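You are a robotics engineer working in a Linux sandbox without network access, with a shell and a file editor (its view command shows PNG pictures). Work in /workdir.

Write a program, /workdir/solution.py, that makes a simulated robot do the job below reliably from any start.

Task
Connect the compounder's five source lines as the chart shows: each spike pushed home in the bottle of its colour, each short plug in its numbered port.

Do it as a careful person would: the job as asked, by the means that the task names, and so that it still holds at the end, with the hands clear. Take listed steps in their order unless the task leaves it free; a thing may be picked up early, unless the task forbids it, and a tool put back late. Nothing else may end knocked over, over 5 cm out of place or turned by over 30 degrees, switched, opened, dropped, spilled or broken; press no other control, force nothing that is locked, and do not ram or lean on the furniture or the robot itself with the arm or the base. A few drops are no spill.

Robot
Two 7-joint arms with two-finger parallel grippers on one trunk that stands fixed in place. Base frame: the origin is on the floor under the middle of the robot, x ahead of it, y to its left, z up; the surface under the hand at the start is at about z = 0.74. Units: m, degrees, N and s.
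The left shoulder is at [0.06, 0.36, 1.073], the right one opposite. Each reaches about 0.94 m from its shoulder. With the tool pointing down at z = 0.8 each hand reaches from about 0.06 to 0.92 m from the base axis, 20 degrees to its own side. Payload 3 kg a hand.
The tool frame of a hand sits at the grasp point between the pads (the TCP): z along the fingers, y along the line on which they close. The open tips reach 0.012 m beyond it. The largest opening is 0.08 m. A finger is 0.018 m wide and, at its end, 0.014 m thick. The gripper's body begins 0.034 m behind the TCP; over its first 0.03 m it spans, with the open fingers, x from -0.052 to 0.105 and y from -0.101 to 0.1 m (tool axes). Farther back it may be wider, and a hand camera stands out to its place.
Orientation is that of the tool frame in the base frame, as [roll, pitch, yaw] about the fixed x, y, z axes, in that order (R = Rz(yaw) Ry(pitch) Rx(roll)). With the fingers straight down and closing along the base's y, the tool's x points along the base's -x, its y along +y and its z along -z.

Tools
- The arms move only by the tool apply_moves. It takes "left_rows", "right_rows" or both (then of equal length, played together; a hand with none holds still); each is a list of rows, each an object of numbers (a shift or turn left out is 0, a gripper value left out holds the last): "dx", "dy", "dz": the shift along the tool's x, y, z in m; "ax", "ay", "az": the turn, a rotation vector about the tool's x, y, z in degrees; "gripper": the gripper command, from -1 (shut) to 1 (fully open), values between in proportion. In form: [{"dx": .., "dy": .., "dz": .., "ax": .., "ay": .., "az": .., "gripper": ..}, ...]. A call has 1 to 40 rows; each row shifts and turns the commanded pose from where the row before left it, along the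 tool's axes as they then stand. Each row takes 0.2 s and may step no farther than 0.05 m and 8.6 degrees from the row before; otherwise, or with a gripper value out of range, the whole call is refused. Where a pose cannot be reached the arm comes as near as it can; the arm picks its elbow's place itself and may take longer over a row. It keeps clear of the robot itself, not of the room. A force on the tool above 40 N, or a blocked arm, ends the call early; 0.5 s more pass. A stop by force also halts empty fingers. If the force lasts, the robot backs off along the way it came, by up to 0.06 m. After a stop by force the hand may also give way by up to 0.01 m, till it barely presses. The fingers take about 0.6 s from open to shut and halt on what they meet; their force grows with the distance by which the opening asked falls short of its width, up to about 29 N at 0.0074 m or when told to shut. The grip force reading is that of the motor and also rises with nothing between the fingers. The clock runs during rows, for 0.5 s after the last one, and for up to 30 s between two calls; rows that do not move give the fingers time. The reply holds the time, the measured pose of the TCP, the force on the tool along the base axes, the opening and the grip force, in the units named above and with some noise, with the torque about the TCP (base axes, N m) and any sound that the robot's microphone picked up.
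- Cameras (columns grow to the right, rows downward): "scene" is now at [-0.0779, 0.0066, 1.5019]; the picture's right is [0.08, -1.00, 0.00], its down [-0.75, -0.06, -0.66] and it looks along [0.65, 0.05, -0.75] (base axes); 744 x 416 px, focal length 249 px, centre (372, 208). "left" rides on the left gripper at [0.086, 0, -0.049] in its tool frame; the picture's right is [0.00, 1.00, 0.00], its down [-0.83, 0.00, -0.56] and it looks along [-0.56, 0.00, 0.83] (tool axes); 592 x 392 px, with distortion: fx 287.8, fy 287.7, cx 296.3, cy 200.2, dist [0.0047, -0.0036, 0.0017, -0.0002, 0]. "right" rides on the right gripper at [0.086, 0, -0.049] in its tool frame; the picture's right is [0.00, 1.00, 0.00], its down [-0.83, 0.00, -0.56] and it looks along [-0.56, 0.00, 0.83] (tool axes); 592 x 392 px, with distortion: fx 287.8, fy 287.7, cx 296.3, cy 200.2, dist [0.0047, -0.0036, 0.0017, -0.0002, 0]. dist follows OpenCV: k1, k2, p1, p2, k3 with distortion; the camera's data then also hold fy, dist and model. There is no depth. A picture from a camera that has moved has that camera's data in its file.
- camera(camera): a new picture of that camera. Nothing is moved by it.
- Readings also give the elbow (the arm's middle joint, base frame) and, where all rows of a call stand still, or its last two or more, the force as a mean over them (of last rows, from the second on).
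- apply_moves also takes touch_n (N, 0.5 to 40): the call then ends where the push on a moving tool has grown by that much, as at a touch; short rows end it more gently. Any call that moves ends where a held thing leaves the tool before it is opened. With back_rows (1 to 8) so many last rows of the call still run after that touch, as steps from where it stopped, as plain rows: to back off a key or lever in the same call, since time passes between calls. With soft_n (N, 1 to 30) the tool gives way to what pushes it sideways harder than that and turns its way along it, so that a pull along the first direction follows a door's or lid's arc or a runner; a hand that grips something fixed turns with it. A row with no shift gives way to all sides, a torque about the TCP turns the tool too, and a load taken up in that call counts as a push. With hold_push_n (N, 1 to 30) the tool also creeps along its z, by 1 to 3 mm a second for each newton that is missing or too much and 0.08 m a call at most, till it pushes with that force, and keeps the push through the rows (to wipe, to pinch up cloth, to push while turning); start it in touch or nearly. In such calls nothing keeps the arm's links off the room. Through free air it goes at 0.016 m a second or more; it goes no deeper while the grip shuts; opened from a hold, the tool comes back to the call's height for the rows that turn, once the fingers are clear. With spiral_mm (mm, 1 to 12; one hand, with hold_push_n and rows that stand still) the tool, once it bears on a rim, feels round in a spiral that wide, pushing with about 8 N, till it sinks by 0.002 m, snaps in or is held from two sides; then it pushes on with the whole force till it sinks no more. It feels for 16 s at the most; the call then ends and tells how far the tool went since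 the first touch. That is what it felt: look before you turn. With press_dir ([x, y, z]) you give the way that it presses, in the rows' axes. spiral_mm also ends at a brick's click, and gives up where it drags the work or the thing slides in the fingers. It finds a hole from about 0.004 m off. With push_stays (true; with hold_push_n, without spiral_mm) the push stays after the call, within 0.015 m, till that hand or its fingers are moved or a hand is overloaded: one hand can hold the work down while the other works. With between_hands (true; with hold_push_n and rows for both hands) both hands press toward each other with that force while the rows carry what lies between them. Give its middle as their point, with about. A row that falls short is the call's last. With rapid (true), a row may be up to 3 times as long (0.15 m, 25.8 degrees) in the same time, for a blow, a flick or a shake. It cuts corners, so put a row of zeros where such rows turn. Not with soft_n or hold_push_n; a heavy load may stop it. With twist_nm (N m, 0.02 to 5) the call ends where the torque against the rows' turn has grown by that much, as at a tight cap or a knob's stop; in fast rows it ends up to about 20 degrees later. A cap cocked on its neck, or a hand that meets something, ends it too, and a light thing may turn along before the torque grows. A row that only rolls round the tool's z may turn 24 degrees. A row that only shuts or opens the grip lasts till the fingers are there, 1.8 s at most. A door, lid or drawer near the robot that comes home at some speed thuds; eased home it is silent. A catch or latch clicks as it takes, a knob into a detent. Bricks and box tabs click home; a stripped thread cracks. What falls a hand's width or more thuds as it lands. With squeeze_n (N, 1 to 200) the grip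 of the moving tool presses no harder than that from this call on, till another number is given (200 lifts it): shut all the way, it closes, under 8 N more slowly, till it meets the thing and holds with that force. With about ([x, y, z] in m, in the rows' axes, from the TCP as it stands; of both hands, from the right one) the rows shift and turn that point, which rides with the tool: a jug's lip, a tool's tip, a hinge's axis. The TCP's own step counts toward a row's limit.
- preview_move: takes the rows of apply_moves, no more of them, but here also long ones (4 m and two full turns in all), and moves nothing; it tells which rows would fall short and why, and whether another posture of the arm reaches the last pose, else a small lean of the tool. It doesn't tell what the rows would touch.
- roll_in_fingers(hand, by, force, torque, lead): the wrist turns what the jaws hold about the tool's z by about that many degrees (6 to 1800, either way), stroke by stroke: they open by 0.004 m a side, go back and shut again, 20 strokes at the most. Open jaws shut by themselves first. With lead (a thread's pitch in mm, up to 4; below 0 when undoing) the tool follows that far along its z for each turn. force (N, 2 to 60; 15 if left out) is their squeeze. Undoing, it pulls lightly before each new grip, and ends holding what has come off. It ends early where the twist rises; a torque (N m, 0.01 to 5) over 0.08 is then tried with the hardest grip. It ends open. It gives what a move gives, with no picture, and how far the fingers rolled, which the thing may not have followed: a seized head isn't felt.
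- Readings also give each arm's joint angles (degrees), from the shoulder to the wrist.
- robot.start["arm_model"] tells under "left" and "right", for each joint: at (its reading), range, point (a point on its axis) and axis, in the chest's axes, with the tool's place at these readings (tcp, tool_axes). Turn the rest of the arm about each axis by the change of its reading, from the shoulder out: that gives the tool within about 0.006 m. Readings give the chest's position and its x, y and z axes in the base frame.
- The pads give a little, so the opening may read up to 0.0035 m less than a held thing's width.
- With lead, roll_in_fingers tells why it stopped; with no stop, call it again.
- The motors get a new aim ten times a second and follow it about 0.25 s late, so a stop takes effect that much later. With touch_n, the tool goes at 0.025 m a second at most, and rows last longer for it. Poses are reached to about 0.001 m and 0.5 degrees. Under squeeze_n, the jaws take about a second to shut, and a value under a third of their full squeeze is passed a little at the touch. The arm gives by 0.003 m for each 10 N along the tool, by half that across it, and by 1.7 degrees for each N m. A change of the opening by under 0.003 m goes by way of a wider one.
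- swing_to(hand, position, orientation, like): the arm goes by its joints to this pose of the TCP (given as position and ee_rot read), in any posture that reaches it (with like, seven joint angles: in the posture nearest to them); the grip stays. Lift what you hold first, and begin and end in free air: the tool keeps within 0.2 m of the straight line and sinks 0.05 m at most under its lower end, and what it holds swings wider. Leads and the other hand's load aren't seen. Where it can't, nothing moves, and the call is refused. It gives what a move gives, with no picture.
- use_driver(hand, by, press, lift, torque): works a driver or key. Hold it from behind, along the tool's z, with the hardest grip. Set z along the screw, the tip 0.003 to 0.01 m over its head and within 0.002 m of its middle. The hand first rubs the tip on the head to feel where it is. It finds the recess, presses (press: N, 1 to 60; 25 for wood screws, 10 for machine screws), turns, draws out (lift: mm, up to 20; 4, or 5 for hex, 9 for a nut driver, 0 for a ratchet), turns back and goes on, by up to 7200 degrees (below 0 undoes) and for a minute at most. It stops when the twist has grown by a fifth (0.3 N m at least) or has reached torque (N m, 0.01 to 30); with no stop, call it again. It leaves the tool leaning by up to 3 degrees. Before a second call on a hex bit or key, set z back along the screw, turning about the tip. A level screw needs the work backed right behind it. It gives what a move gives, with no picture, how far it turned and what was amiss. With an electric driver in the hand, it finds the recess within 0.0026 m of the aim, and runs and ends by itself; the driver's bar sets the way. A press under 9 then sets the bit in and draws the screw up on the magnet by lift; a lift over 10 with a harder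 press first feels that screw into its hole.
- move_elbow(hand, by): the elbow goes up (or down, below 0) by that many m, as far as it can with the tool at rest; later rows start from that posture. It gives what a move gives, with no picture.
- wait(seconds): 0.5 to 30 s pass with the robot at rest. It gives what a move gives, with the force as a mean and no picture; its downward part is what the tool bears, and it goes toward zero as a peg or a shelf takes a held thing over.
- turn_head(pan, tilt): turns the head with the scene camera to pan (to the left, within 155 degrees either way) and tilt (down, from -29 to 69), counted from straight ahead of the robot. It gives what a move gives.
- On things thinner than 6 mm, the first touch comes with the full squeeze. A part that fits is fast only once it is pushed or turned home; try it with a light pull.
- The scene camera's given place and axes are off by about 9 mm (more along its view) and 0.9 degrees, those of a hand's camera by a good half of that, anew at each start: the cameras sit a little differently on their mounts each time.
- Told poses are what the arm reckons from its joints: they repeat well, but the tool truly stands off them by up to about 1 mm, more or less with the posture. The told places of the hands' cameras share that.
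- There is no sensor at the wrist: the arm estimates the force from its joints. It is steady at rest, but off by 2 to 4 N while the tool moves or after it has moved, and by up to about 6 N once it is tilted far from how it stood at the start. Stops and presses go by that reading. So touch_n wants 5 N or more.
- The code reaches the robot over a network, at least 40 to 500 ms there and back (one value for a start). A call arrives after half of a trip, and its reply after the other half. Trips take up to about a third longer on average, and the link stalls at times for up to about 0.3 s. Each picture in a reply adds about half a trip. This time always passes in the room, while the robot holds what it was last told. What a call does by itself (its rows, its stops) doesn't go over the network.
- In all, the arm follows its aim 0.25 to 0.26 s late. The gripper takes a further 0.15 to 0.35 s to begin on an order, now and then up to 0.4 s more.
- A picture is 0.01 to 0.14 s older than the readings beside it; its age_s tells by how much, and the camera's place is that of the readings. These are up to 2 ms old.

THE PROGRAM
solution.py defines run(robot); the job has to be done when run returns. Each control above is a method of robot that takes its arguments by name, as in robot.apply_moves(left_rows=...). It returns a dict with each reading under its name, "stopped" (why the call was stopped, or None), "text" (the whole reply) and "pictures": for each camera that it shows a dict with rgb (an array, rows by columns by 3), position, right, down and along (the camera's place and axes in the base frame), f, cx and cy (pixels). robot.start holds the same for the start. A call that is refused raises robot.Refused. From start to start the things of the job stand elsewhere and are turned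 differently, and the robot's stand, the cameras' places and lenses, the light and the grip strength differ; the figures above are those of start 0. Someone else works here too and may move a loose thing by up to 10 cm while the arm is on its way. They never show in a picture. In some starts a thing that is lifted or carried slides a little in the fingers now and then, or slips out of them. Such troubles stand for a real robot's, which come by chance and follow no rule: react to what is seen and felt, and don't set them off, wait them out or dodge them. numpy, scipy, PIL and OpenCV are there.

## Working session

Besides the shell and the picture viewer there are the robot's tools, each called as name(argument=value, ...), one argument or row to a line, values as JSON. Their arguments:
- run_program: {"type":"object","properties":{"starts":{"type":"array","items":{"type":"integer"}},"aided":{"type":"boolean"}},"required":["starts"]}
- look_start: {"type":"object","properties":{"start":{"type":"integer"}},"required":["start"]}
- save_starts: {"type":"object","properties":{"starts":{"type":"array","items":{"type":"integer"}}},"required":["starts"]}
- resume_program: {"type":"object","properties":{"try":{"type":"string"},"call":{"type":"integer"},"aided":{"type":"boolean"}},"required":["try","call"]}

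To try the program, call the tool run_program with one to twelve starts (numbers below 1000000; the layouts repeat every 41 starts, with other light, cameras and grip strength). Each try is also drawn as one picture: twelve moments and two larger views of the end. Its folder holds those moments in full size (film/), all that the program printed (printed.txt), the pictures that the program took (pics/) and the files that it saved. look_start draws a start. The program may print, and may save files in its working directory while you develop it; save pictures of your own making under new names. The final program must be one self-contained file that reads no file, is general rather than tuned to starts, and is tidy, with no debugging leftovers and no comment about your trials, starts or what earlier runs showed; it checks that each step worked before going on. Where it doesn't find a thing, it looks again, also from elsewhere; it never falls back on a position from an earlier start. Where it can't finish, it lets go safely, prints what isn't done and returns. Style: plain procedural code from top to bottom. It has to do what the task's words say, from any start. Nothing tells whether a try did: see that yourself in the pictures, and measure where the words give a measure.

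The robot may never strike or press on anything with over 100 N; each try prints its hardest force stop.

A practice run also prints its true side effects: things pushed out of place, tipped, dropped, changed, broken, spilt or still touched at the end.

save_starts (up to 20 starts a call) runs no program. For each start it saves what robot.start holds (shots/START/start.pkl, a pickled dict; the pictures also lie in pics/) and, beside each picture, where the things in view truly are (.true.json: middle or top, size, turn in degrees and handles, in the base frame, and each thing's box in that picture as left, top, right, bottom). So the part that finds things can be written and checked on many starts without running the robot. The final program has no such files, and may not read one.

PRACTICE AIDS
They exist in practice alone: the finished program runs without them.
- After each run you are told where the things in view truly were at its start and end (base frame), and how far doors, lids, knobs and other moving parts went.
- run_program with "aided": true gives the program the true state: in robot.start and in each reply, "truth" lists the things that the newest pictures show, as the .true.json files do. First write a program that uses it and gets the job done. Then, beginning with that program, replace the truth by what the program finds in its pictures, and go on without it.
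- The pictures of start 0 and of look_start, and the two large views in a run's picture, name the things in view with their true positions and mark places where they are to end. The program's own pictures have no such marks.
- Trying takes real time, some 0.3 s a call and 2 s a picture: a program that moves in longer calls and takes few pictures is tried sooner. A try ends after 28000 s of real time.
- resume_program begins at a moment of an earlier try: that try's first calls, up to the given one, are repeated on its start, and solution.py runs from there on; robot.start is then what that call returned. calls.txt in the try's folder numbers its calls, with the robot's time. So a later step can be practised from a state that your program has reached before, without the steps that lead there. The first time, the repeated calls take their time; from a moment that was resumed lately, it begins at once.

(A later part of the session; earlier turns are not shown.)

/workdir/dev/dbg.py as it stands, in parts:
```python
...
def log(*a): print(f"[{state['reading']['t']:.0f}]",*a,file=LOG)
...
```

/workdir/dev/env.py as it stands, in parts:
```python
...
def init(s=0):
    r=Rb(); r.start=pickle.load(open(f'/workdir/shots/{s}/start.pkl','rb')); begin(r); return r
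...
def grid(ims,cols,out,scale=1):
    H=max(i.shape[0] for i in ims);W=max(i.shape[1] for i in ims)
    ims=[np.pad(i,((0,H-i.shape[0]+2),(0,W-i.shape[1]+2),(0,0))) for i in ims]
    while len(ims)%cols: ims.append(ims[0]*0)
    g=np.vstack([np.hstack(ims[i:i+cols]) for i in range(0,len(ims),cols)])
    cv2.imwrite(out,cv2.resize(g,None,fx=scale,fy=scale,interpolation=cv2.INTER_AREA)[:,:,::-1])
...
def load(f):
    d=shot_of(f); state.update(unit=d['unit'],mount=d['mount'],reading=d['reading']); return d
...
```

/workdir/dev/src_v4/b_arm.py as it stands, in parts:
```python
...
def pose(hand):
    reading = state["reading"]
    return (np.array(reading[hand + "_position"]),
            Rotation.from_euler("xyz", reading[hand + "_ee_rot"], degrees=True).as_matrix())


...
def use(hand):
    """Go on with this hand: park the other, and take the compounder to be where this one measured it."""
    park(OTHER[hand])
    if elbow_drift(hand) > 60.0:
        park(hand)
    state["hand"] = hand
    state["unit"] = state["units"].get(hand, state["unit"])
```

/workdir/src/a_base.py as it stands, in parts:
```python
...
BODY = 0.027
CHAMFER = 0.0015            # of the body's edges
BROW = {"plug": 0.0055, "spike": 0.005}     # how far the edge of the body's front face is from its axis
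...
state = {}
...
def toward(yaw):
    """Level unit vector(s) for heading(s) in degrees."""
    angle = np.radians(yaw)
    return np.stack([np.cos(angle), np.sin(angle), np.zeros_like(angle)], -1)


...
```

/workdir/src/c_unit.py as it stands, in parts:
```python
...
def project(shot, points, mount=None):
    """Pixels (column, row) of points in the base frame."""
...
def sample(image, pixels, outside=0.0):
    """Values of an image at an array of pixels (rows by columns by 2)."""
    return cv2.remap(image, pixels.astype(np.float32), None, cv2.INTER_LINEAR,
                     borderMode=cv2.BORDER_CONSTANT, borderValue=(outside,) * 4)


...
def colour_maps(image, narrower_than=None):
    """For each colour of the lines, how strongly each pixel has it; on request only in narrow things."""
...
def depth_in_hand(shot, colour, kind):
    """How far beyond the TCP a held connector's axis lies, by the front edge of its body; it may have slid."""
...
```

```bash
cd /workdir && cat src/f_work.py src/z_main.py; cat dev/dbg.py; cat dev/build.sh
```

```text
# ---------------------------------------------------------------- picking up and putting down

def pick_up(colour, part, plan):
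    """Close a hand on a connector or the cable. Gives the hand, or None if a close look shows no way to."""
    grasp = plan()
    for _ in range(4):
        if grasp is None:
            return None
        hand, point, yaw, width = grasp
        use(hand)
        if level_distance(pose(hand)[0], point) > 0.03 or angle_between(heading(hand), yaw) > 20.0:
            rise(hand, HOVER_Z)
            fly(hand, at_height(point, HOVER_Z), yaw, width=width)
            lift_elbow(hand)
        move(hand, at_height(point, LOOK_Z), tool(yaw), step=0.03)
        absorb(hand, take(hand))
        read_map()
        grasp = plan()
        if grasp and grasp[0] == hand and level_distance(grasp[1], point) < 0.015 and angle_between(grasp[2], yaw) < 20.0:
            state["failed"].append(grasp[1:3])
            close_on(colour, part, *grasp)
            state["failed"].pop()
            return hand
    return None


def close_on(colour, part, hand, point, yaw, width):
    """Go down to the table with the fingers round a part and close them."""
    move(hand, at_height(point, GRASP_Z + 0.05), tool(yaw), step=0.03, width=width)
    move(hand, at_height(point, GRASP_Z + 0.022), tool(yaw), step=0.015)
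    touched = not slide(hand, at_height(point, GRASP_Z), tool(yaw), step=0.004, touch_n=8.0)
    if part == "cable" and not touched:
        touched = not slide(hand, at_height(point, GRASP_Z - 0.005), step=0.001, touch_n=6.0)
    if pose(hand)[0][2] > GRASP_Z + 0.0012:
        raise Setback(f"a finger came down on something beside the {colour} {part}")
    for _ in range(3):
        if touched:
            slide(hand, pose(hand)[0] + 0.001 * UP)     # pads that touch the table stick on it
        touched = not grip(hand, 0.0)
        if not touched:
            break
    low, high = (0.001, 0.009) if part == "cable" else (WIDTH[part] - 0.0055, WIDTH[part] + 0.0015)
    if not low < opening(hand) < high:
        raise Setback(f"the fingers did not close on the {colour} {part}")
    state["held"] = part
    state["laid"][colour] = max(state["laid"].values()) + 1


def holding(hand):
    return state["held"] is not None and opening(hand) > (0.0008 if state["held"] == "cable" else 0.009)


def check_hold(hand, colour):
    if not holding(hand):
        raise Setback(f"the {colour} {state['held']} slipped out of the fingers")


def let_go(hand, width=0.03):
    grip(hand, width)
    state["held"] = None


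def hoist(hand, overhead, yaw):
    """Lift a line till it hangs free, and take it round the compounder's front to a point overhead."""
    position, yaw_now = pose(hand)[0], heading(hand)
    inward = toward(shoulder_bearing(hand, position) + 180.0)
    tops = at_height(position + np.arange(0.0, 0.4, 0.02)[:, None] * inward, overhead[2])
    top = tops[within_reach(hand, tops, yaw_now).argmax()]
    travel(hand, np.array([position + 0.08 * UP, top]), np.full(2, yaw_now), step=0.03, ramp=3)
    front = on_unit(-0.12, np.array([-1.0, 1.0]) * UNIT_HALF_WIDTH, 0.0)[:, 0].min()
    if top[0] > front and on_map(state["room"], np.linspace(top, overhead, 20)).min() < 0.1:
        fly(hand, np.array([front, top[1], top[2]]), yaw_now, step=0.03, ramp=6)
    fly(hand, overhead, yaw, step=0.03, ramp=6)


def pinch(colour):
    """Close a hand on a line's cable. Gives the hand."""
    hand = pick_up(colour, "cable", lambda: cable_grasp(colour))
    if hand is None:
        raise Setback(f"the {colour} line cannot be taken where it lies")
    return hand


def free_line(colour):
    """Draw a line gently away from the compounder; lifting one that runs under it would drag that along."""
    hand = pinch(colour)
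    source, goal = pose(hand)[0], freeing_goal(hand, colour)
    state["freed"].append(colour)
    forget(colour)
    move(hand, source + 0.015 * UP, step=0.01)
    slide(hand, goal, step=0.005, touch_n=15.0)
    let_go(hand)
    look_back(hand, (source + goal) / 2, source)
    check_seats()


def shift_line(colour, kind):
    """Pinch a line's cable and lay it out afresh, so that this end can be picked up."""
    hand = pinch(colour)
    source = pose(hand)[0]
    overhead, finish, yaw = cable_route(hand, colour, kind)
    forget(colour)
    if anchor_of(colour) is None:
        hoist(hand, overhead, yaw)
    else:
        lifted = source + 0.08 * UP + 0.03 * toward(bearing(anchor_of(colour) - source))
        travel(hand, np.array([lifted, overhead]), np.array([heading(hand), yaw]), step=0.02, ramp=4)
    check_hold(hand, colour)
    route = np.array([overhead - 0.075 * UP, finish + 0.024 * UP, finish])
    travel(hand, route, np.full(3, yaw), step=0.02, ramp=3)
    let_go(hand)
    look_back(hand, (overhead + finish) / 2, source)


def look_back(hand, place, source):
    """Look at where a line has been laid, and at where it came from."""
    survey(hand, at_height(place, TABLE))
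    if level_distance(place, source) > 0.12:
        survey(hand, at_height(source, TABLE))


# ---------------------------------------------------------------- seating

def track_unit(hand, shot):
    """Find the compounder in a picture, or else in further ones, and follow it if it has been moved."""
    unit = find_housing(shot)
    for distance in (0.33, 0.42):
        if unit is None:
            shot = front_view(hand, distance)
            unit = find_housing(shot)
    if unit is None:
        raise Setback("the compounder was not found again")
    if level_distance(in_base(unit, 0.0, SLOTS, 0.0), on_unit(0.0, SLOTS, 0.0)).max() > 0.003:
        state["units"] = {other: known + unit - state["unit"] for other, known in state["units"].items()}
        state["unit"] = unit
        plan_seating()
    return shot


def check_seats():
    """Look at the compounder from the front, and take off the list what has come out of it."""
    hand = state["hand"]
    rise(hand, HOVER_Z)
    shot = track_unit(hand, front_view(hand))
    missing = {end for end in state["seated"] if not shows_seated(shot, *end)}
    for turn in (20.0, -20.0):      # a cable may hide a connector from one side
        if missing:
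            shot = front_view(hand, turn=turn)
            missing = {end for end in missing if not shows_seated(shot, *end)}
    state["seated"] -= missing


def push_home(hand, colour, kind, home):
    """Feel for the hole with the held connector and push till it snaps."""
    check_hold(hand, colour)
    since = len(state["sounds"])
    send(hand, [{}] * 3, spiral_mm=4.0, hold_push_n=PUSH[kind], press_dir=[-1.0, 0.0, 0.0])
    position, orientation = pose(hand)
    entered = (position - home) @ orientation[:, 0] < 0.7 * (TIP[kind] - HOME[kind])
    for force in (25.0, 30.0, 30.0):
        if entered and not heard("snap", since):
            send(hand, [{}] * 6, hold_push_n=force, press_dir=[-1.0, 0.0, 0.0])
    if not heard("snap", since):
        if kind == "plug" or not entered:
            raise Setback(f"the {colour} {kind} did not go in")
        press_afresh(hand, home)        # a spike that is half in would lift its bottle if it were drawn back
        if not heard("snap", since):
            state["stuck"].add((colour, kind))
    state["seated"].add((colour, kind))
    let_go(hand)


def press_afresh(hand, home):
    """Take a new hold on a spike that stands in its bottle, and push it on."""
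    since = len(state["sounds"])
    for _ in range(3):
        grip(hand, 0.024)
        slide(hand, home + 0.007 * UP, step=0.004)
        grip(hand, 0.0)
        slide(hand, home - 0.012 * UP, step=0.002, touch_n=35.0)
        if heard("snap", since):
            return


def seat_plug(hand, colour):
    """Lay the line out in front of the compounder, and push the plug that a hand has picked up into its port."""
    source = pose(hand)[0]
    forget(colour)
    if anchor_of(colour) is None:
        route, yaws = plug_route(hand, colour)
        hoist(hand, route[0], yaws[0])
        check_hold(hand, colour)
        travel(hand, route[1:], yaws[1:], step=0.02, ramp=3)
    else:
        route = port_of(colour, 0.1)[None]
        rise(hand, LOOK_Z)
        fly(hand, port_of(colour, 0.05) + PORT_VIEW * UP, state["unit"][2], step=0.025)
    check_hold(hand, colour)
    shot = take(hand)
    depth = depth_in_hand(shot, colour, "plug")
    if not shows_face(shot):
        track_unit(hand, front_view(hand))
        fly(hand, port_of(colour, 0.05) + PORT_VIEW * UP, state["unit"][2], step=0.025)
    clear, near, home = port_of(colour, GRIP_BACK["plug"] + np.array([0.042, TIP["plug"] + 0.0045, HOME["plug"]]))
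    move(hand, clear + depth * UP, tool(state["unit"][2]))
    slide(hand, near + depth * UP, tool(state["unit"][2]), step=0.004, touch_n=10.0)
    push_home(hand, colour, "plug", home + depth * UP)
    slide(hand, pose(hand)[0] + 0.05 * UP)
    look_back(hand, route[len(route) // 4], source)


def seat_spike(hand, colour):
    """Turn a hand level, so that the spike it has picked up points down, and push that into its bottle."""
    source = pose(hand)[0]
    forget(colour)
    inward = toward(bearing(turning_point(colour) - source))
    route = np.array([source + 0.04 * UP + 0.01 * inward, source + 0.11 * UP + 0.07 * inward, turning_point(colour)])
    travel(hand, route, np.array([heading(hand), heading(hand), state["unit"][2]]), tilt=10.0, step=0.03, ramp=2)
    check_hold(hand, colour)
    track_unit(hand, take(hand))
    if state["level"][hand, colour] is None:
        raise Setback(f"the {colour} bottle is out of the {hand} hand's reach")
    yaw, angles, _ = state["level"][hand, colour]
    ahead, level = toward(yaw), level_tool(yaw)
    lift_elbow(hand, stages=3)
    change_posture(hand, turning_point(colour), level, angles, stages=3)
    move(hand, cap_of(colour) - 0.12 * ahead + 0.08 * UP, level)
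    check_hold(hand, colour)
    cap = cap_of(colour) - depth_in_hand(take(hand), colour, "spike") * ahead
    move(hand, cap + 0.06 * UP, level)
    slide(hand, cap + (TIP["spike"] + 0.003) * UP, level, step=0.004, touch_n=10.0)
    push_home(hand, colour, "spike", cap + HOME["spike"] * UP)
    leave_bottle(hand, colour)
    if open_ends():
        survey(hand, at_height((source + port_of(colour, 0.2)) / 2, TABLE))


def shed_cables(hand, angle):
    """Roll a level hand to both sides round the box under its body, to tip off a cable that lies on that."""
    position, level = pose(hand)
    rolls = np.interp(np.arange(1, 41), [0, 10, 30, 40], [0.0, angle, -angle, 0.0])
    orientations = level @ Rotation.from_rotvec(np.outer(rolls, UP), degrees=True).as_matrix()
    follow(hand, position + BOX_DROP * (orientations[:, :, 0] - level[:, 0]), orientations)


def leave_bottle(hand, colour):
    """Draw a level hand back from the bottles without taking a cable along, and turn its fingers down again."""
    position, orientation = pose(hand)
    yaw, depth = state["unit"][2], in_frame(state["unit"], position)[0]
    place = turning_point(colour) + (0.0 if state["held"] else 0.06) * UP
    if depth > 0.0:
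        back = position - (depth - 0.073) * toward(bearing(orientation[:, 2]))
        slide(hand, back, step=0.015)
        for angle in (55.0, 70.0, 80.0):
            slide(hand, at_height(back, HOUSING_Z + 0.15))
            shed_cables(hand, angle)
            if slide(hand, place, touch_n=5.0):
                break
    slide(hand, place)
    angles = inverse(hand, place, tool(yaw), DOWN_POSTURE)[0][0]
    change_posture(hand, place, tool(yaw), angles, stages=3 if state["held"] else 1)


def tidy_up():
    """After a setback: bring the working hand back to pointing down, empty and above the table."""
    hand = state["hand"]
    colour = max(state["laid"], key=state["laid"].get)      # the line that was picked up last
    position, orientation = pose(hand)
    depth, side = in_frame(state["unit"], position)
    if not holding(hand):
        let_go(hand, max(0.022, opening(hand) + 0.008))
    elif depth > -0.05 and abs(side) < UNIT_HALF_WIDTH:
        slide(hand, position + 0.03 * orientation[:, 0], step=0.01)
    if orientation[2, 2] > -0.8:
        leave_bottle(hand, colour)
    if state["held"]:
        rise(hand, GRASP_Z + 0.08)
        spot = resting_place(hand, colour)
        fly(hand, at_height(spot, GRASP_Z + 0.08), heading(hand), step=0.025)
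        move(hand, at_height(spot, GRASP_Z + 0.025))
        slide(hand, at_height(spot, GRASP_Z + 0.003), step=0.004, touch_n=8.0)
        let_go(hand)
    rise(hand, HOVER_Z)


# ---------------------------------------------------------------- the job

def begin(robot):
    start = robot.start
    state.update(robot=robot, reading=start, sounds=[], model=start["arm_model"], lens={},
                 chest=np.array(start["chest position"]), chest_axes=np.array(start["chest axes"]).T,
                 mount={camera: np.zeros(6) for camera in ("scene",) + HANDS}, units={}, print={}, hand="left",
                 chart=list(HUES), seated=set(), stuck=set(), held=None, failed=[], freed=[],
                 laid=dict.fromkeys(HUES, 0), setbacks=dict.fromkeys(HUES, 0))
    for hand in HANDS:
        position, orientation = pose(hand)
        camera = start["pictures"][hand]
        state["lens"][hand] = (orientation.T @ (camera["position"] - position), orientation.T @ camera["along"])
    new_map()


def get_bearings():
    """Read the chart and the bottles, calibrate both hands and map the table."""
    for hand in HANDS:
        park(hand)
    state["chart"] = find_unit_and_chart()
    for hand in HANDS:
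        state["bottles"] = read_bottles(calibrate(hand))
        survey_side(hand)
    find_table_edge()
    read_map()
    plan_seating()


def look_for(colour):
    """Look over the table, and then farther out, till a line shows."""
    survey_table()
    places = [(0.42, 0.0), (0.36, 0.5), (0.6, 0.55), (0.8, 0.3), (0.36, -0.5), (0.6, -0.55), (0.8, -0.3)]
    for x, y in places:
        if colour not in state["lines"]:
            survey(HANDS[y < 0.0], np.array([x, y, TABLE]))


def open_ends():
    """The connectors that are not seated yet: plugs before spikes."""
    return [(colour, kind) for kind in ("plug", "spike") for colour in state["chart"]
            if (colour, kind) not in state["seated"]]


def first_ends():
    """For each line that is not connected yet, the kind of the end that is to be seated first."""
    return {colour: kind for colour in state["chart"] for kind in ("spike", "plug") if (colour, kind) in open_ends()}


def next_end():
    """The end to work on: a plug if any will do, of a line that lies on top, is easy to pick up and was laid last."""
    ends = first_ends().items()

    def cost(end):
        colour, kind = end
        order = 12.0 * (kind == "spike") + 1.5 * state["setbacks"][colour] - 0.01 * state["laid"][colour]
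        if colour not in state["lines"]:
            return order + 2.0 + state["setbacks"][colour]
        covered = any(lies_under(colour, other) for other in state["lines"] if (other, kind) in ends)
        awkward = 0.0 if connector_grasp(colour, kind) else 1.0 if cable_grasp(colour) else 5.0
        return order + 4.0 * is_caught(colour) + 3.0 * covered + awkward
    return min(ends, key=cost)


def line_to_shift(colour):
    """This line; but if that leaves the fingers no room, the one that hems it in most."""
    if colour not in state["lines"] or cable_grasp(colour):
        return colour
    own = state["lines"][colour]["points"]
    closeness = {other: np.mean(gap_to(points_of([other]), own) < 0.03) for other in first_ends()
                 if other != colour and not is_caught(other) and cable_grasp(other)}
    return max(closeness, key=closeness.get) if any(closeness.values()) else colour


def work_on(colour, kind):
    """Seat a connector if it can be picked up as it lies; else see to it that it lies better."""
    if colour not in state["lines"]:
        look_for(colour)
    if is_caught(colour):
        free_line(colour)
    elif (hand := pick_up(colour, kind, lambda: connector_grasp(colour, kind))) is None:
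        shifted = line_to_shift(colour)
        shift_line(shifted, first_ends()[shifted])
    elif kind == "plug":
        seat_plug(hand, colour)
    else:
        seat_spike(hand, colour)


def attempt(step, *arguments):
    """Carry out a step. False, with the reason printed, if it didn't work."""
    try:
        step(*arguments)
    except (Setback, state["robot"].Refused) as setback:
        print(f"Setback: {setback}.")
        return False
    return True


def connect_lines():
    for _ in range(60):
        if not open_ends() or sum(state["setbacks"].values()) > 20:
            return
        colour, kind = next_end()
        since = len(state["sounds"])
        worked = attempt(work_on, colour, kind)
        if not worked:
            state["setbacks"][colour] += 1
            if not any(attempt(tidy_up) for _ in range(3)):
                return
        if not worked or heard("pop", since) or not open_ends():
            attempt(check_seats)
            if open_ends():
                attempt(survey_table)


def run(robot):
    begin(robot)
    if any(attempt(get_bearings) for _ in range(3)):
        connect_lines()
    if state["held"]:
        let_go(state["hand"])
    for hand in HANDS:
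        attempt(park, hand)
    for colour, kind in open_ends() + sorted(state["stuck"]):
        print(f"Not done: the {colour} {kind} is not seated.")


# ------------------------------------------------------------ development only
import pickle, time, functools, traceback
np.set_printoptions(precision=4,suppress=True,linewidth=200)
LOG=open('log.txt','w',buffering=1); NSHOT=[0]; NMAP=[0]
def log(*a): print(f"[{state['reading']['t']:.0f}]",*a,file=LOG)
def take(camera):
    r=state['robot'].camera(camera=camera); listen(r); shot=dict(r['pictures'][camera],camera=camera); NSHOT[0]+=1
    state['truth']=r.get('truth')
    pickle.dump(dict(shot=shot,truth=r.get('truth'),reading={k:v for k,v in state['reading'].items() if k not in('pictures','truth')},
        unit=state.get('unit'),mount=dict(state['mount']),seated=set(state['seated'])),open(f's{NSHOT[0]:03d}.pkl','wb'))
    log('   shot',NSHOT[0],camera)
    return balanced(shot)
COL=dict(red=(255,0,0),yellow=(255,220,0),green=(0,200,0),blue=(40,90,255),purple=(200,0,255))
def mapview():
    im=np.full(MAP_SHAPE+(3,),150,np.uint8); im[state['marked']]=120; im[state['room']==0]=40; im[~state['on_table']]=(110,80,60)
    for c in HUES: im[state['coloured'][c]]=np.array(COL[c])//2
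    px=lambda p:(int(round((p[1]-MAP_ORIGIN[1])/CELL)),int(round((p[0]-MAP_ORIGIN[0])/CELL)))
    for c,l in state['lines'].items(): im[l['mask']]=COL[c]
    for c,l in state['lines'].items():
        for k,(p,h) in l['ends'].items(): cv2.line(im,px(p),px(p+0.04*toward(h)),(255,255,255) if k=='spike' else (0,0,0),2)
    if ROUTE[0] is not None:
        for p in ROUTE[0]: cv2.circle(im,px(p),1,(0,255,255),-1)
    return im
_read_map=read_map
def read_map():
    _read_map(); cv2.imwrite(f'm{NSHOT[0]:03d}.png',mapview()[::-1,::-1,::-1])
_keep=keep
def keep(reply):
    _keep(reply)
    ex=[l for l in reply['text'].splitlines() if l.startswith('heard')]
    st=(reply["stopped"] or "").replace("; the commanded pose is now the measured one","").replace("stopped in ","")[:90]
    if (st or ex) and "as was asked" not in st and not ("sank" in st and ex): log("   !",st,ex,np.array(reply[state["hand"]+"_position"]),reply[state["hand"]+"_force"])
    return reply
def traced(name,show=False):
    f=globals()[name]
    def g(*a,**k):
        if not show: log(name,*[x for x in a if not callable(x)])
        try: r=f(*a,**k)
        except Exception as e:
            if not getattr(e,'told',0): log('  FAIL in',name,type(e).__name__,e,pose(state['hand'])[0],joints(state['hand']),opening(state['hand'])); e.told=1
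            raise
        if show: log('  ',name,'->',r)
        return r
    globals()[name]=g
for n in ('work_on','shift_line','tidy_up','look_for','leave_bottle','press_afresh','survey_table'): traced(n)
for n in ('cable_route',): traced(n,True)
ROUTE=[None]
_plug_route=plug_route
def plug_route(hand,colour):
    r,y=_plug_route(hand,colour); ROUTE[0]=r; log('   route',r[0],y[0].round(),'spike at',(r[0]-0.02*toward(y[0]))[:2]); return r,y
_seat_plug=seat_plug
def seat_plug(hand,colour):
    _seat_plug(hand,colour); l=state['lines'].get(colour)
    if l and 'spike' in l['ends'] and ROUTE[0] is not None:
        r=ROUTE[0]; y=bearing(r[0]-r[1]); p,h=l['ends']['spike']
        log('   landed',np.round(in_frame((*(r[0]+0.02*toward(y))[:2],y),p),3),round((h-y+180)%360-180),'graspable' if connector_grasp(colour,'spike') else 'NOT graspable')
    else: log('   landed ?')
_push_home=push_home
def push_home(hand,colour,kind,home):
    n=len(state['sounds']); t=state['reading']['t']; _push_home(hand,colour,kind,home); p,o=pose(hand)
    log('   pushed',colour,kind,((p-home)@o).round(4),state['sounds'][n:],round(state['reading']['t']-t))
_change_posture=change_posture
def change_posture(hand,goal,orientation,angles,stages=1):
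    if abs(orientation[2,2])>0.9 and abs(pose(hand)[1][2,2])>0.9: log('   elbow',hand,joints(hand).round(),stages)
    _change_posture(hand,goal,orientation,angles,stages)
_attempt=attempt
def attempt(step,*a):
    ok=_attempt(step,*a)
    if not ok: log('  SETBACK in',getattr(step,'__name__',''),a)
    return ok
_close_on=close_on
def close_on(colour,part,hand,point,yaw,width):
    o=''
    for t in state['truth'] or []:
        if t['name']==f'{colour} line {part}':
            ht=(t['yaw']+90-yaw+90)%180-90+yaw; e=point+GRIP_BACK[part]*toward(yaw)-(np.array(t['centre'])-toward(ht)*(0.004 if part=='plug' else 0.013))
            o=f"err {e@toward(ht)*1e3:.1f} {e@toward(ht+90)*1e3:.1f} {yaw-ht:.0f} z {t['centre'][2]} tilt {t.get('tilt')}"
    log('   grasp',hand,point[:2],round(yaw),round(width,3),o)
    _close_on(colour,part,hand,point,yaw,width); log('   closed',opening(hand),pose(hand)[0][2].round(4))
for n in ('free_line','check_seats'): traced(n)
for n in ('freeing_goal',): traced(n,True)
_match_housing=match_housing
def match_housing(shot,unit,margin,turns,cell):
    r=_match_housing(shot,unit,margin,turns,cell)
    if cell<0.001: log('   housing %.2f'%r[0],(np.array(in_frame(state['unit'],r[1]))*1e3).round(1),round(r[1][2]-state['unit'][2],1))
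    return r
_shows_face=shows_face
def shows_face(shot):
    r=_shows_face(shot)
    if not r: log('   FACE NOT SEEN')
    return r
_shows_seated=shows_seated
def shows_seated(shot,colour,kind):
    r=_shows_seated(shot,colour,kind)
    if not r and pose(shot['camera'])[0][2]>0.9: log('   NOT SEEN seated',colour,kind)
    return r
_depth_in_hand=depth_in_hand
def depth_in_hand(shot,colour,kind):
    r=_depth_in_hand(shot,colour,kind); p,o=pose(shot['camera'])
    log('   depth %.1f'%(r*1e3),[(o.T@(np.array(t['centre'])-p)*1e3).round(1) for t in state['truth'] or [] if t['name']==f'{colour} line {kind}'],opening(shot['camera']))
    return r
cd /workdir; cat src/*.py dev/dbg.py $@ > solution.py; python -m pyflakes solution.py 2>/dev/null | grep -v -e redefinition -e 'imported but'; python -m py_compile solution.py
```

```bash
cd /workdir && cat dev/t14.py dev/t12.py dev/env.py dev/t4.py dev/t7.py dev/lg.sh dev/sh.py; ls; ls tries 2>/dev/null | tail -40
```

```text
exec(open('dev/env.py').read())
init(0); rows=pickle.load(open('dev/held.pkl','rb'))
SH=[load(f"runs/{r['run']}/s{r['n']:03d}.pkl") for r in rows]
def lie(shot,colour,kind,R,F,B,th):
    position, orientation = pose(shot["camera"])
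    def pixels(x, y, z):
        return project(shot, position + np.stack(np.broadcast_arrays(x, y, z), -1) @ orientation.T)
    strip = pixels(np.arange(-0.03, 0.06, 0.00025)[:, None], np.linspace(-0.002, 0.002, 5), 0.0)
    image = sample(shot["image"], strip)
    strength = colour_maps(image)[colour].mean(1)
    stretches = ndimage.label(strength > th * np.percentile(strength,90))[0]
    front = (stretches == np.bincount(stretches, stretches > 0).argmax()).argmax()
    brightening = ndimage.gaussian_filter1d(np.log(image.max(2).mean(1) + 0.02), 2.0, order=1)
    rear = front + 30 + np.where(stretches==stretches[front],brightening,0)[front + 30:front + 190].argmax()
    def misfit(values):
        depth, pivot = values
        along = np.array([F,B])
        edges = pixels(along * np.cos(pivot) + R * np.sin(pivot) - GRIP_BACK[kind], 0.0, depth + along * np.sin(pivot) - R * np.cos(pivot))
        errors = edges[:, 1] - strip[[front, rear], 2, 1]
        return errors if kind == "spike" else [errors[0], pivot]
    x=least_squares(misfit,[0.007,0.0],x_scale=[0.001,0.05]).x
    return x[0]*1e3,np.degrees(x[1]),opening(shot['camera'])*1e3
for kind,R,F,B,th in (('spike',0.0075,-0.0135,0.012,0.3),('spike',0.0075,-0.0135,0.012,0.2),('spike',0.0065,-0.012,0.012,0.2),('plug',0.0055,-0.012,0.012,0.3),('plug',0.0055,-0.012,0.012,0.2)):
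    out=[]
    for r,d in zip(rows,SH):
        if r['kind']!=kind: continue
        state.update(unit=d['unit'],mount=d['mount'],reading=d['reading'])
        out.append((*lie(d['shot'],r['colour'],kind,R,F,B,th),r['c'][2],r['tilt']-(90 if kind=='plug' else 0),r['c'][0],depth_in_hand(d['shot'],r['colour'],kind)*1e3))
    a=np.array(out); ok=np.abs(a[:,4])<3
    print(kind,'depth err',np.median(a[ok,0]-a[ok,3]).round(2),np.std(a[ok,0]-a[ok,3]).round(2),'old',np.std(a[ok,6]-a[ok,3]).round(2),'pivot',np.median(a[ok,1]).round(1),np.std(a[ok,1]).round(1),np.sort(a[ok,1]).round()[[0,1,2,3,-4,-3,-2,-1]])
    if kind=='spike':
        X=np.c_[np.ones(ok.sum()),a[ok,2]-15,a[ok,5]+13,a[ok,3]-6]
        for y in (a[ok,0]-a[ok,3],a[ok,1]): c=np.linalg.lstsq(X,y,rcond=None)[0]; print('  reg',c.round(2),np.std(y-X@c).round(2))
        if th==0.2 and R==0.0075: print(a[~ok].round(1))
exec(open('dev/env.py').read())
import re
init(0); rows=[]
for f in sorted(glob.glob('runs/02[67]_start*/log.txt')+glob.glob('runs/033_start*/log.txt')):
    L=open(f).read().splitlines()
    for i,l in enumerate(L):
        if '   depth' in l:
            w=[x for x in L[:i] if 'work_on' in x and 'FAIL' not in x][-1].split(); n=int([x for x in L[:i] if '  shot' in x][-1].split()[2])
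            j=next(k for k in range(i,len(L)) if 'pushed' in L[k] or 'FAIL' in L[k])
            run=f.split('/')[1]; d=load(f'runs/{run}/s{n:03d}.pkl'); t=[t for t in d['truth'] if t['name']==f'{w[2]} line {w[3]}']
            if not t: continue
            p,o=pose(d['shot']['camera']); m=re.search(r'pushed \w+ \w+ \[(.*?)\]',L[j])
            rows.append(dict(run=run,n=n,colour=w[2],kind=w[3],tilt=t[0].get('tilt'),c=o.T@(np.array(t[0]['centre'])-p)*1e3,used=float(l.split()[2]),
                 push=np.array(m[1].split(),float)*1e3 if m else np.full(3,np.nan),dur=L[j].split()[-1],hand=d['shot']['camera']))
pickle.dump(rows,open('dev/held.pkl','wb'))
print(t[0])
for k in ('plug','spike'):
    R=[r for r in rows if r['kind']==k]; print(k,len(R),np.sort([r['tilt'] for r in R]))
    print(' x',np.sort([r['c'][0] for r in R]).round(0)); print(' y',np.std([r['c'][1] for r in R]))
    for h in HANDS:
        a=np.array([r['push']+[0,r['c'][1],r['c'][2]-r['used']] for r in R if r['hand']==h]); print(h,'centre at home minus aim',np.nanmedian(a,0),np.nanstd(a,0))
import glob,pickle,sys,time
exec(''.join(open(f).read() for f in sorted(glob.glob('/workdir/src/*.py'))))
np.set_printoptions(precision=4,suppress=True,linewidth=200)
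class Rb: pass
def init(s=0):
    r=Rb(); r.start=pickle.load(open(f'/workdir/shots/{s}/start.pkl','rb')); begin(r); return r
def u8(im): return np.clip(im*125,0,255).astype(np.uint8)
def grid(ims,cols,out,scale=1):
    H=max(i.shape[0] for i in ims);W=max(i.shape[1] for i in ims)
    ims=[np.pad(i,((0,H-i.shape[0]+2),(0,W-i.shape[1]+2),(0,0))) for i in ims]
    while len(ims)%cols: ims.append(ims[0]*0)
    g=np.vstack([np.hstack(ims[i:i+cols]) for i in range(0,len(ims),cols)])
    cv2.imwrite(out,cv2.resize(g,None,fx=scale,fy=scale,interpolation=cv2.INTER_AREA)[:,:,::-1])
def shot_of(f):
    d=pickle.load(open(f,'rb')); d['shot']=balanced(d['shot']); return d
DEBUG=[]
def load(f):
    d=shot_of(f); state.update(unit=d['unit'],mount=d['mount'],reading=d['reading']); return d
COL=dict(red=(255,0,0),yellow=(255,220,0),green=(0,200,0),blue=(40,90,255),purple=(200,0,255))
def mapview():
    im=np.full(MAP_SHAPE+(3,),150,np.uint8); im[state['marked']]=120; im[state['room']==0]=40; im[~state['on_table']]=(110,80,60)
    for c in HUES: im[state['coloured'][c]]=np.array(COL[c])//2
    px=lambda p:(int(round((p[1]-MAP_ORIGIN[1])/CELL)),int(round((p[0]-MAP_ORIGIN[0])/CELL)))
    for c,l in state['lines'].items():
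        im[l['mask']]=COL[c]
    for c,l in state['lines'].items():
        for k,(p,h) in l['ends'].items(): cv2.line(im,px(p),px(p+0.04*toward(h)),(255,255,255) if k=='spike' else (0,0,0),2)
    return im
def survey_offline(s):
    fs=sorted(glob.glob(f'/workdir/runs/017_start{s}/s*.pkl')); new_map(); T={}
    for i in (7,6,14,13):
        d=load(fs[i]); absorb(d['shot']['camera'],d['shot']); T.update({t['name']:t for t in d['truth']})
    find_table_edge(); read_map(); return T
LAY=(0,1,2,4,5,6,9,10,16,17,18,19)
exec(open('dev/env.py').read())
ims=[]
px=lambda p:(int(round((p[1]-MAP_ORIGIN[1])/CELL)),int(round((p[0]-MAP_ORIGIN[0])/CELL)))
def paint(c,pts,ends):
    m=np.zeros(MAP_SHAPE,np.uint8); cv2.polylines(m,[np.array([px(p) for p in pts])],False,1,2); m=m>0
    P=state['cells'][m]; al,g=follow_cable(P)
    state['lines'][c]=dict(mask=m,points=P,along=al,gaps=g,thick=[],ends=ends)
for s in LAY:
    init(s); T=survey_offline(s); state['chart']=list(np.random.default_rng(s).permutation(list(HUES))); state['bottles']=['red','yellow','blue','green','purple']
    plan_seating(); o=f'{s} '; im=mapview(); t0=time.time(); R=dict(state['reading']); state['reading']=R
    for h in HANDS: R[h+'_position']=[0.44,0.74*SIDE[h],1.1]; R[h+'_ee_rot']=[180,0,180]
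    for n in range(5):
        c,_=next_end(); g=connector_grasp(c,'plug'); o+=f' | {c[0]}{state["chart"].index(c)+1} '
        if not g:
            g=cable_grasp(c)
            if not g: o+='NONE'; h='left' if state['lines'][c]['points'][0,1]>0 else 'right'
            else:
                h=g[0]; R[h+'_position']=g[1]; R[h+'_ee_rot']=[180,0,g[2]+180]; o+=f'pinch w{g[3]:.3f} '
                ov,fi,yw=cable_route(h,c,'plug'); cv2.arrowedLine(im,px(fi),px(ov),COL[c],1); o+=f'h{ov[2]-.8:.2f} '
                hs=[k for k in state["able"][c,"plug"] if can_grasp(k,ov,bearing(ov-fi))]; hs.sort(key=lambda k:-SIDE[k]*ov[1]); h=hs[0]
        else: h=g[0]
        state['lines'].pop(c); r,y=plug_route(h,c); p=r[0]-0.02*toward(y[0]); paint(c,np.vstack([p,r]),{'spike':(at_height(p,0.7475),y[0]+180)})
        state['seated'].add((c,'plug')); state['laid'][c]=n+1
        cv2.polylines(im,[np.array([px(q) for q in np.vstack([p,r])])],False,COL[c],2); cv2.circle(im,px(p),5,(255,255,255),-1); cv2.putText(im,str(n),px(p),0,0.6,(0,0,0),2)
        o+=h[0]+(' ok' if connector_grasp(c,'spike') else ' BAD')
    print(o,f'{time.time()-t0:.1f}s'); ims.append(im[::-1,::-1][100:,100:800])
grid(ims,3,'v/a.png',0.76)
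exec(open('dev/env.py').read())
import re,os
ims=[]
for run in sys.argv[1:]:
    run,upto=run.split(':'); lay=int(run.split('start')[1])%41
    init(lay); fs=sorted(glob.glob(f'runs/{run}/m*.png')); ns=[int(os.path.basename(f)[1:4]) for f in fs]; ever=np.zeros(MAP_SHAPE,bool)
    for k,n in enumerate(ns):
        if n>int(upto): break
        d=load(f'runs/{run}/s{n:03d}.pkl'); absorb(d['shot']['camera'],d['shot'])
        if k==3: find_table_edge()
        if k>=3: ever|=broad((state["tall"] == 1.0) & (distance_to(~state["on_table"]) > 0.05), 9)
    read_map(); im=mapview(); im[ever]=(255,160,160); im[broad((state["tall"] == 1.0) & (state["edge_room"] > 0.05), 9)]=(255,255,255)
    for t in sum([pickle.load(open(f'runs/{run}/s{n:03d}.pkl','rb'))['truth'] for n in ns[:4]],[]):
        if t['name']=='carrying knob': p=t['centre']; cv2.circle(im,(int((p[1]-MAP_ORIGIN[1])/CELL),int((p[0]-MAP_ORIGIN[0])/CELL)),8,(255,0,255),1)
    ims.append(im[::-1,::-1][60:,60:840])
grid(ims,3,'v/a.png',0.75)
# lg.sh run from to
grep -v -e leave_bottle -e 'hoist ->' -e 'close_on ->' -e 'as was asked' -e "sank.*snap" /workdir/runs/$1/log.txt | sed 's/; the commanded pose is now the measured one//; s/np.float64//; s/array//g' | cut -c1-220 | awk -F'[][]' -v a=${2:-0} -v b=${3:-99999} '$2>=a && $2<=b' | awk '/   shot/{printf "(%s) ",$3; next}{print}'
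# sh.py run cols scale shots...   (mNN for a map)
exec(open('/workdir/dev/env.py').read())
r=sys.argv[1]; ims=[]
for a in sys.argv[4:]:
    if a[0]=='m': im=cv2.resize(cv2.imread(f'runs/{r}/m{int(a[1:]):03d}.png')[:,:,::-1],None,fx=0.66,fy=0.66,interpolation=cv2.INTER_AREA)
    else: im=np.ascontiguousarray(pickle.load(open(f'runs/{r}/s{int(a):03d}.pkl','rb'))['shot']['rgb'])
    im=np.ascontiguousarray(im); cv2.putText(im,a,(4,16),0,0.6,(255,255,0),2); ims.append(im)
grid(ims,int(sys.argv[2]),'v/a.png',float(sys.argv[3]))
__pycache__
dev
pics
runs
shots
solution.py
src
start0
v
```

```bash
cd /workdir && cp -r src dev/src_v5 && cat > dev/t17.py <<'E'
exec(open('dev/env.py').read())
init(0); rows=[r for r in pickle.load(open('dev/held.pkl','rb')) if r['kind']=='spike']
print(len(rows))
rows.sort(key=lambda r:-abs(r['tilt']))
ims=[]
rng=np.random.default_rng(1)
for r in rows[:5]+[rows[i] for i in rng.choice(np.arange(5,len(rows)),19,replace=False)]:
    d=load(f"runs/{r['run']}/s{r['n']:03d}.pkl")
    im=np.ascontiguousarray(cv2.resize(d['shot']['rgb'][230:392,236:356],None,fx=2,fy=2,interpolation=cv2.INTER_CUBIC))
    cv2.putText(im,f"{r['run'][-7:]} {r['tilt']:.0f} z{r['c'][2]:.1f}",(2,14),0,0.5,(255,255,0),1); ims.append(im)
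grid(ims,8,'v/a.png',0.95)
E
python dev/t17.py
```

```text
118
```

View /workdir/v/a.png

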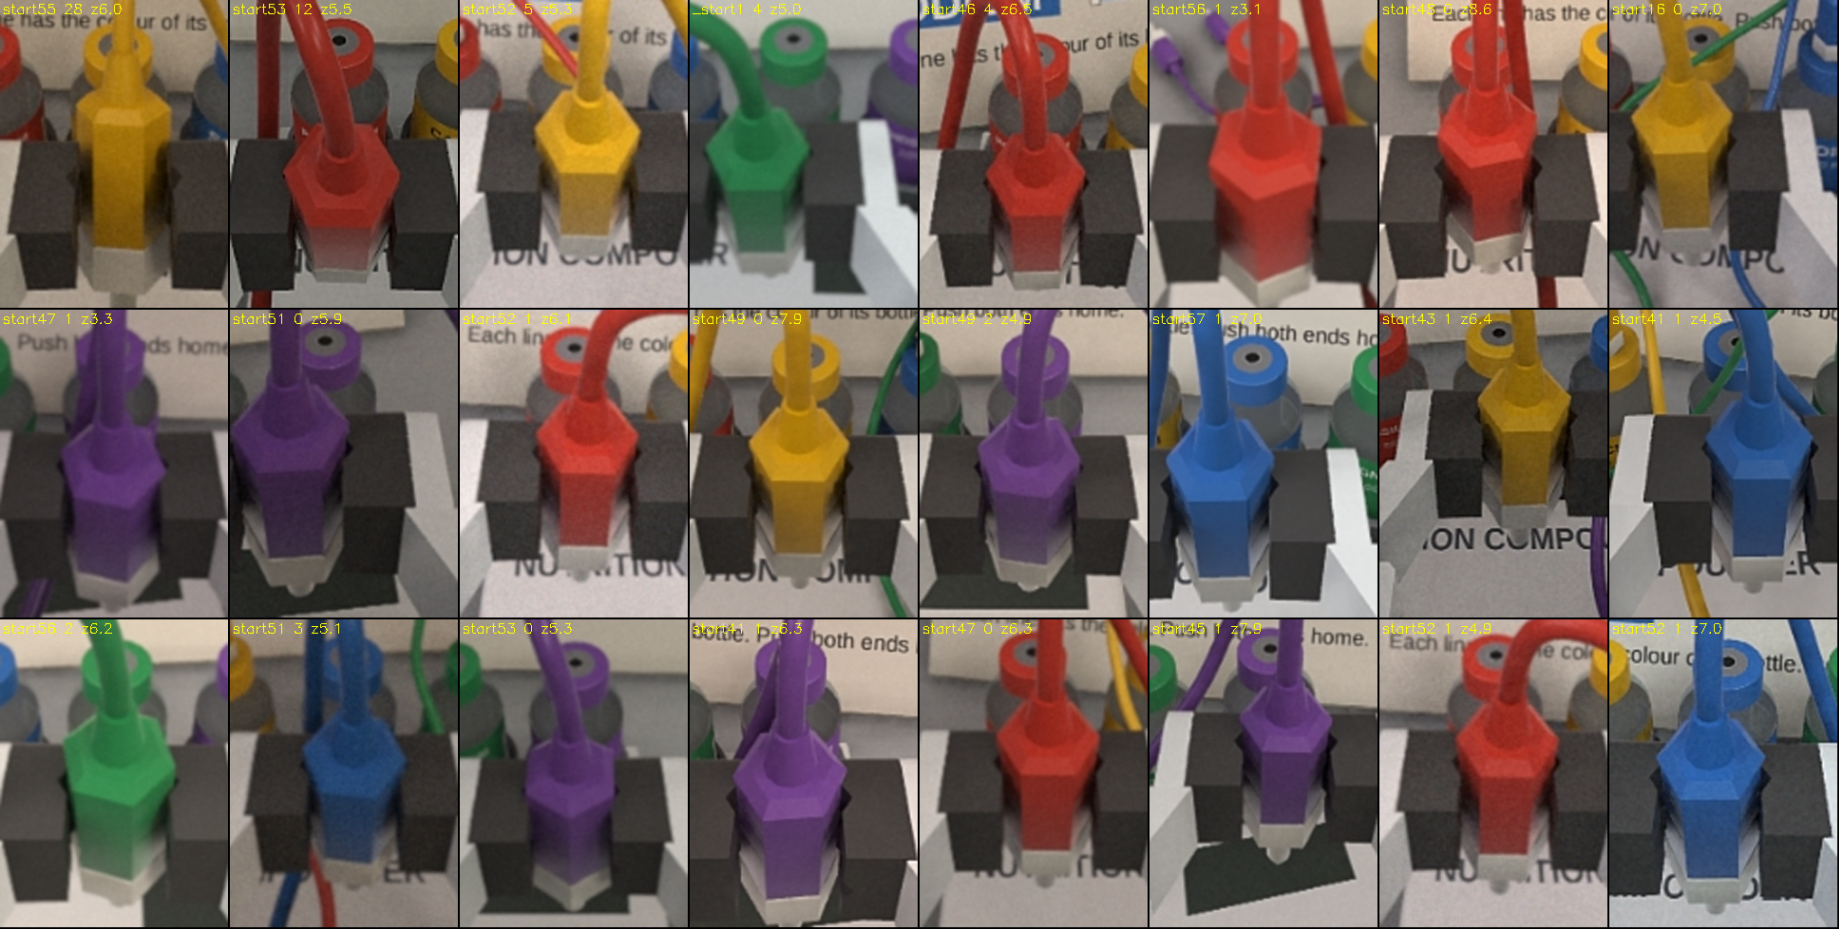

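```bash
cd /workdir && cat > dev/t18.py <<'E'
exec(open('dev/env.py').read())
init(0); rows=[r for r in pickle.load(open('dev/held.pkl','rb')) if r['kind']=='spike']
SH=[load(f"runs/{r['run']}/s{r['n']:03d}.pkl") for r in rows]
def piv(shot,colour,depth,L,sig,hi):
    position, orientation = pose(shot["camera"])
    pivots, across = np.meshgrid(np.arange(-25.0, hi, 0.5), [-0.002, -0.001, 0.0, 0.001, 0.002])
    side = L * toward(pivots)
    edge = np.stack([CHAMFER - BODY / 2 + side[..., 0], across, depth - BROW["spike"] + side[..., 1]], -1)
    image = sample(shot["image"], project(shot, position + edge @ orientation.T))
    g = ndimage.gaussian_filter1d(np.log(image.max(2).mean(0) + 0.02), sig, order=1)
    s = colour_maps(image)[colour].min(0)
    g = g*(ndimage.minimum_filter1d(s,9)>0.5*np.median(s))
    return pivots[0, g.argmax()], g.max(), g
import matplotlib; matplotlib.use('Agg'); import matplotlib.pyplot as plt
for L,sig,hi in ((0.0255,3,35),(0.0245,3,35),(0.024,3,35),(0.024,2,35),(0.024,4,35),(0.024,3,45)):
    out=[];G=[]
    for r,d in zip(rows,SH):
        state.update(unit=d['unit'],mount=d['mount'],reading=d['reading'])
        dep=depth_in_hand(d['shot'],r['colour'],'spike'); p,m,g=piv(d['shot'],r['colour'],dep,L,sig,hi)
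        out.append((p,m,r['tilt'],dep*1e3,r['c'][2],r['c'][0])); G.append(g)
    a=np.array(out); ok=np.abs(a[:,2])<3
    print(L,sig,hi,np.median(a[ok,0]),np.std(a[ok,0]).round(2),np.sort(a[ok,0])[[0,1,2,3,-4,-3,-2,-1]],np.sort(a[:,1])[[0,1,2,50]]); print(a[~ok][:,[0,2,3,4,5]].round(1).tolist())
E
python dev/t18.py
```

```text
Traceback (most recent call last):
  File "/workdir/dev/t18.py", line 14, in <module>
    import matplotlib; matplotlib.use('Agg'); import matplotlib.pyplot as plt
    ^^^^^^^^^^^^^^^^^
ModuleNotFoundError: No module named 'matplotlib'
```

```bash
cd /workdir && sed -i '/import matplotlib/d' dev/t18.py && python dev/t18.py
```

```text
0.0255 3 35 -5.0 1.01 [-8.  -7.5 -7.5 -7.  -3.5 -3.  -3.  -2.5] [0.0177 0.0262 0.0307 0.039 ]
[[-9.0, 4.0, 5.2, 5.0, -14.4], [-2.5, 3.0, 7.2, 7.2, -11.8], [-2.5, 3.0, 1.5, 1.7, -14.3], [-7.5, 3.0, 6.8, 5.1, -12.0], [-10.0, 5.0, 6.2, 5.3, -12.0], [-9.0, 4.0, 8.8, 6.5, -13.5], [-3.0, 3.0, 3.3, 5.6, -13.7], [-20.5, 12.0, 8.8, 5.5, -9.6], [-8.0, 4.0, 5.5, 5.4, -10.7], [17.5, 28.0, 7.8, 6.0, -13.3]]
0.0245 3 35 -3.5 1.03 [-6.5 -6.5 -6.5 -6.  -2.  -2.  -1.5 -1. ] [0.0167 0.025  0.0296 0.0384]
[[-8.5, 4.0, 5.2, 5.0, -14.4], [-1.0, 3.0, 7.2, 7.2, -11.8], [-1.0, 3.0, 1.5, 1.7, -14.3], [-6.5, 3.0, 6.8, 5.1, -12.0], [-9.0, 5.0, 6.2, 5.3, -12.0], [-8.5, 4.0, 8.8, 6.5, -13.5], [-2.0, 3.0, 3.3, 5.6, -13.7], [-20.0, 12.0, 8.8, 5.5, -9.6], [-7.0, 4.0, 5.5, 5.4, -10.7], [21.0, 28.0, 7.8, 6.0, -13.3]]
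0.024 3 35 -3.0 1.08 [-6.  -6.  -5.5 -5.5 -1.  -1.  -1.   0. ] [0.0161 0.0245 0.0289 0.0378]
[[-8.0, 4.0, 5.2, 5.0, -14.4], [-0.5, 3.0, 7.2, 7.2, -11.8], [-0.5, 3.0, 1.5, 1.7, -14.3], [-6.0, 3.0, 6.8, 5.1, -12.0], [-8.0, 5.0, 6.2, 5.3, -12.0], [-8.0, 4.0, 8.8, 6.5, -13.5], [-1.0, 3.0, 3.3, 5.6, -13.7], [-20.0, 12.0, 8.8, 5.5, -9.6], [-6.5, 4.0, 5.5, 5.4, -10.7], [23.0, 28.0, 7.8, 6.0, -13.3]]
0.024 2 35 -3.0 1.09 [-6.  -6.  -5.5 -5.5 -1.  -1.  -1.   0. ] [0.0199 0.0272 0.0316 0.0499]
[[-8.0, 4.0, 5.2, 5.0, -14.4], [-0.5, 3.0, 7.2, 7.2, -11.8], [-1.0, 3.0, 1.5, 1.7, -14.3], [-6.0, 3.0, 6.8, 5.1, -12.0], [-8.0, 5.0, 6.2, 5.3, -12.0], [-8.0, 4.0, 8.8, 6.5, -13.5], [-1.0, 3.0, 3.3, 5.6, -13.7], [-20.0, 12.0, 8.8, 5.5, -9.6], [-6.5, 4.0, 5.5, 5.4, -10.7], [23.0, 28.0, 7.8, 6.0, -13.3]]
0.024 4 35 -3.0 1.09 [-6.  -6.  -5.5 -5.5 -1.  -1.  -1.   0. ] [0.0135 0.0216 0.0238 0.0305]
[[-8.0, 4.0, 5.2, 5.0, -14.4], [-0.5, 3.0, 7.2, 7.2, -11.8], [-0.5, 3.0, 1.5, 1.7, -14.3], [-6.0, 3.0, 6.8, 5.1, -12.0], [-8.0, 5.0, 6.2, 5.3, -12.0], [-8.0, 4.0, 8.8, 6.5, -13.5], [-1.0, 3.0, 3.3, 5.6, -13.7], [-19.5, 12.0, 8.8, 5.5, -9.6], [-6.5, 4.0, 5.5, 5.4, -10.7], [22.5, 28.0, 7.8, 6.0, -13.3]]
0.024 3 45 -3.0 1.08 [-6.  -6.  -5.5 -5.5 -1.  -1.  -1.   0. ] [0.0161 0.0245 0.0289 0.0378]
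[[-8.0, 4.0, 5.2, 5.0, -14.4], [-0.5, 3.0, 7.2, 7.2, -11.8], [-0.5, 3.0, 1.5, 1.7, -14.3], [-6.0, 3.0, 6.8, 5.1, -12.0], [-8.0, 5.0, 6.2, 5.3, -12.0], [-8.0, 4.0, 8.8, 6.5, -13.5], [-1.0, 3.0, 3.3, 5.6, -13.7], [-20.0, 12.0, 8.8, 5.5, -9.6], [-6.5, 4.0, 5.5, 5.4, -10.7], [23.0, 28.0, 7.8, 6.0, -13.3]]
```

```bash
cd /workdir && sh dev/lg.sh 033_start56 | grep -n -e purple -e SETBACK | head -20; ls runs/033_start56 | grep '^m' | tr '\n' ' ' | cut -c1-600; python dev/sh.py 033_start56 3 1.0 1 7 8 m15 m7 m8
```

```text
36:[312] work_on purple plug
37:[312] free_line purple
38:[312]   FAIL in free_line Setback the purple line cannot be taken where it lies [ 0.5998 -0.3707  1.0539] [ 0.3 19.1 -1.5 93.  -0.2 98.2 -1.3] 0.08
39:[312]   SETBACK in g ('purple', 'plug')
44:(36) (37) (38) (39) [338] work_on purple plug
45:[338] free_line purple
46:[338]   FAIL in free_line Setback the purple line cannot be taken where it lies [0.4006 0.2674 1.0541] [ -2.1 -14.2  13.1 134.1   8.1  89.6   7.7] 0.08
47:[338]   SETBACK in g ('purple', 'plug')
52:(41) (42) (43) (44) [362] work_on purple plug
53:[362] shift_line purple plug
54:[362]   FAIL in shift_line Setback the purple line cannot be taken where it lies [ 0.4    -0.1783  1.0549] [ 14.7  -9.8   7.4 129.9  11.8  87.9  18.1] 0.08
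55:[362]   SETBACK in g ('purple', 'plug')
96:(69) [702] work_on purple plug
97:[702] free_line purple
98:[702]   FAIL in free_line Setback the purple line cannot be taken where it lies [0.436  0.2701 1.0526] [ 12.9  -7.9  -2.3 128.1   5.2  89.3   8.9] 0.08
99:[702]   SETBACK in g ('purple', 'plug')
104:(71) (72) (73) (74) [724] work_on purple plug
105:[724] shift_line purple plug
106:[724]   FAIL in shift_line Setback the purple line cannot be taken where it lies [ 0.4    -0.1762  1.0559] [ 13.8  -9.7   8.5 129.7  12.   88.1  18.4] 0.08
107:[724]   SETBACK in g ('purple', 'plug')
m007.png m008.png m014.png m015.png m016.png m018.png m019.png m020.png m022.png m023.png m024.png m026.png m027.png m028.png m029.png m030.png m031.png m033.png m034.png m036.png m037.png m038.png m039.png m041.png m042.png m043.png m044.png m046.png m047.png m048.png m049.png m050.png m053.png m054.png m057.png m058.png m059.png m060.png m063.png m064.png m065.png m066.png m069.png m071.png m072.png m073.png m074.png m076.png m077.png m078.png m079.png m081.png m082.png m083.png m084.png m086.png m087.png m088.png m089.png m091.png m092.png m093.png m094.png m096.png m097.png m098.png m099.p
```

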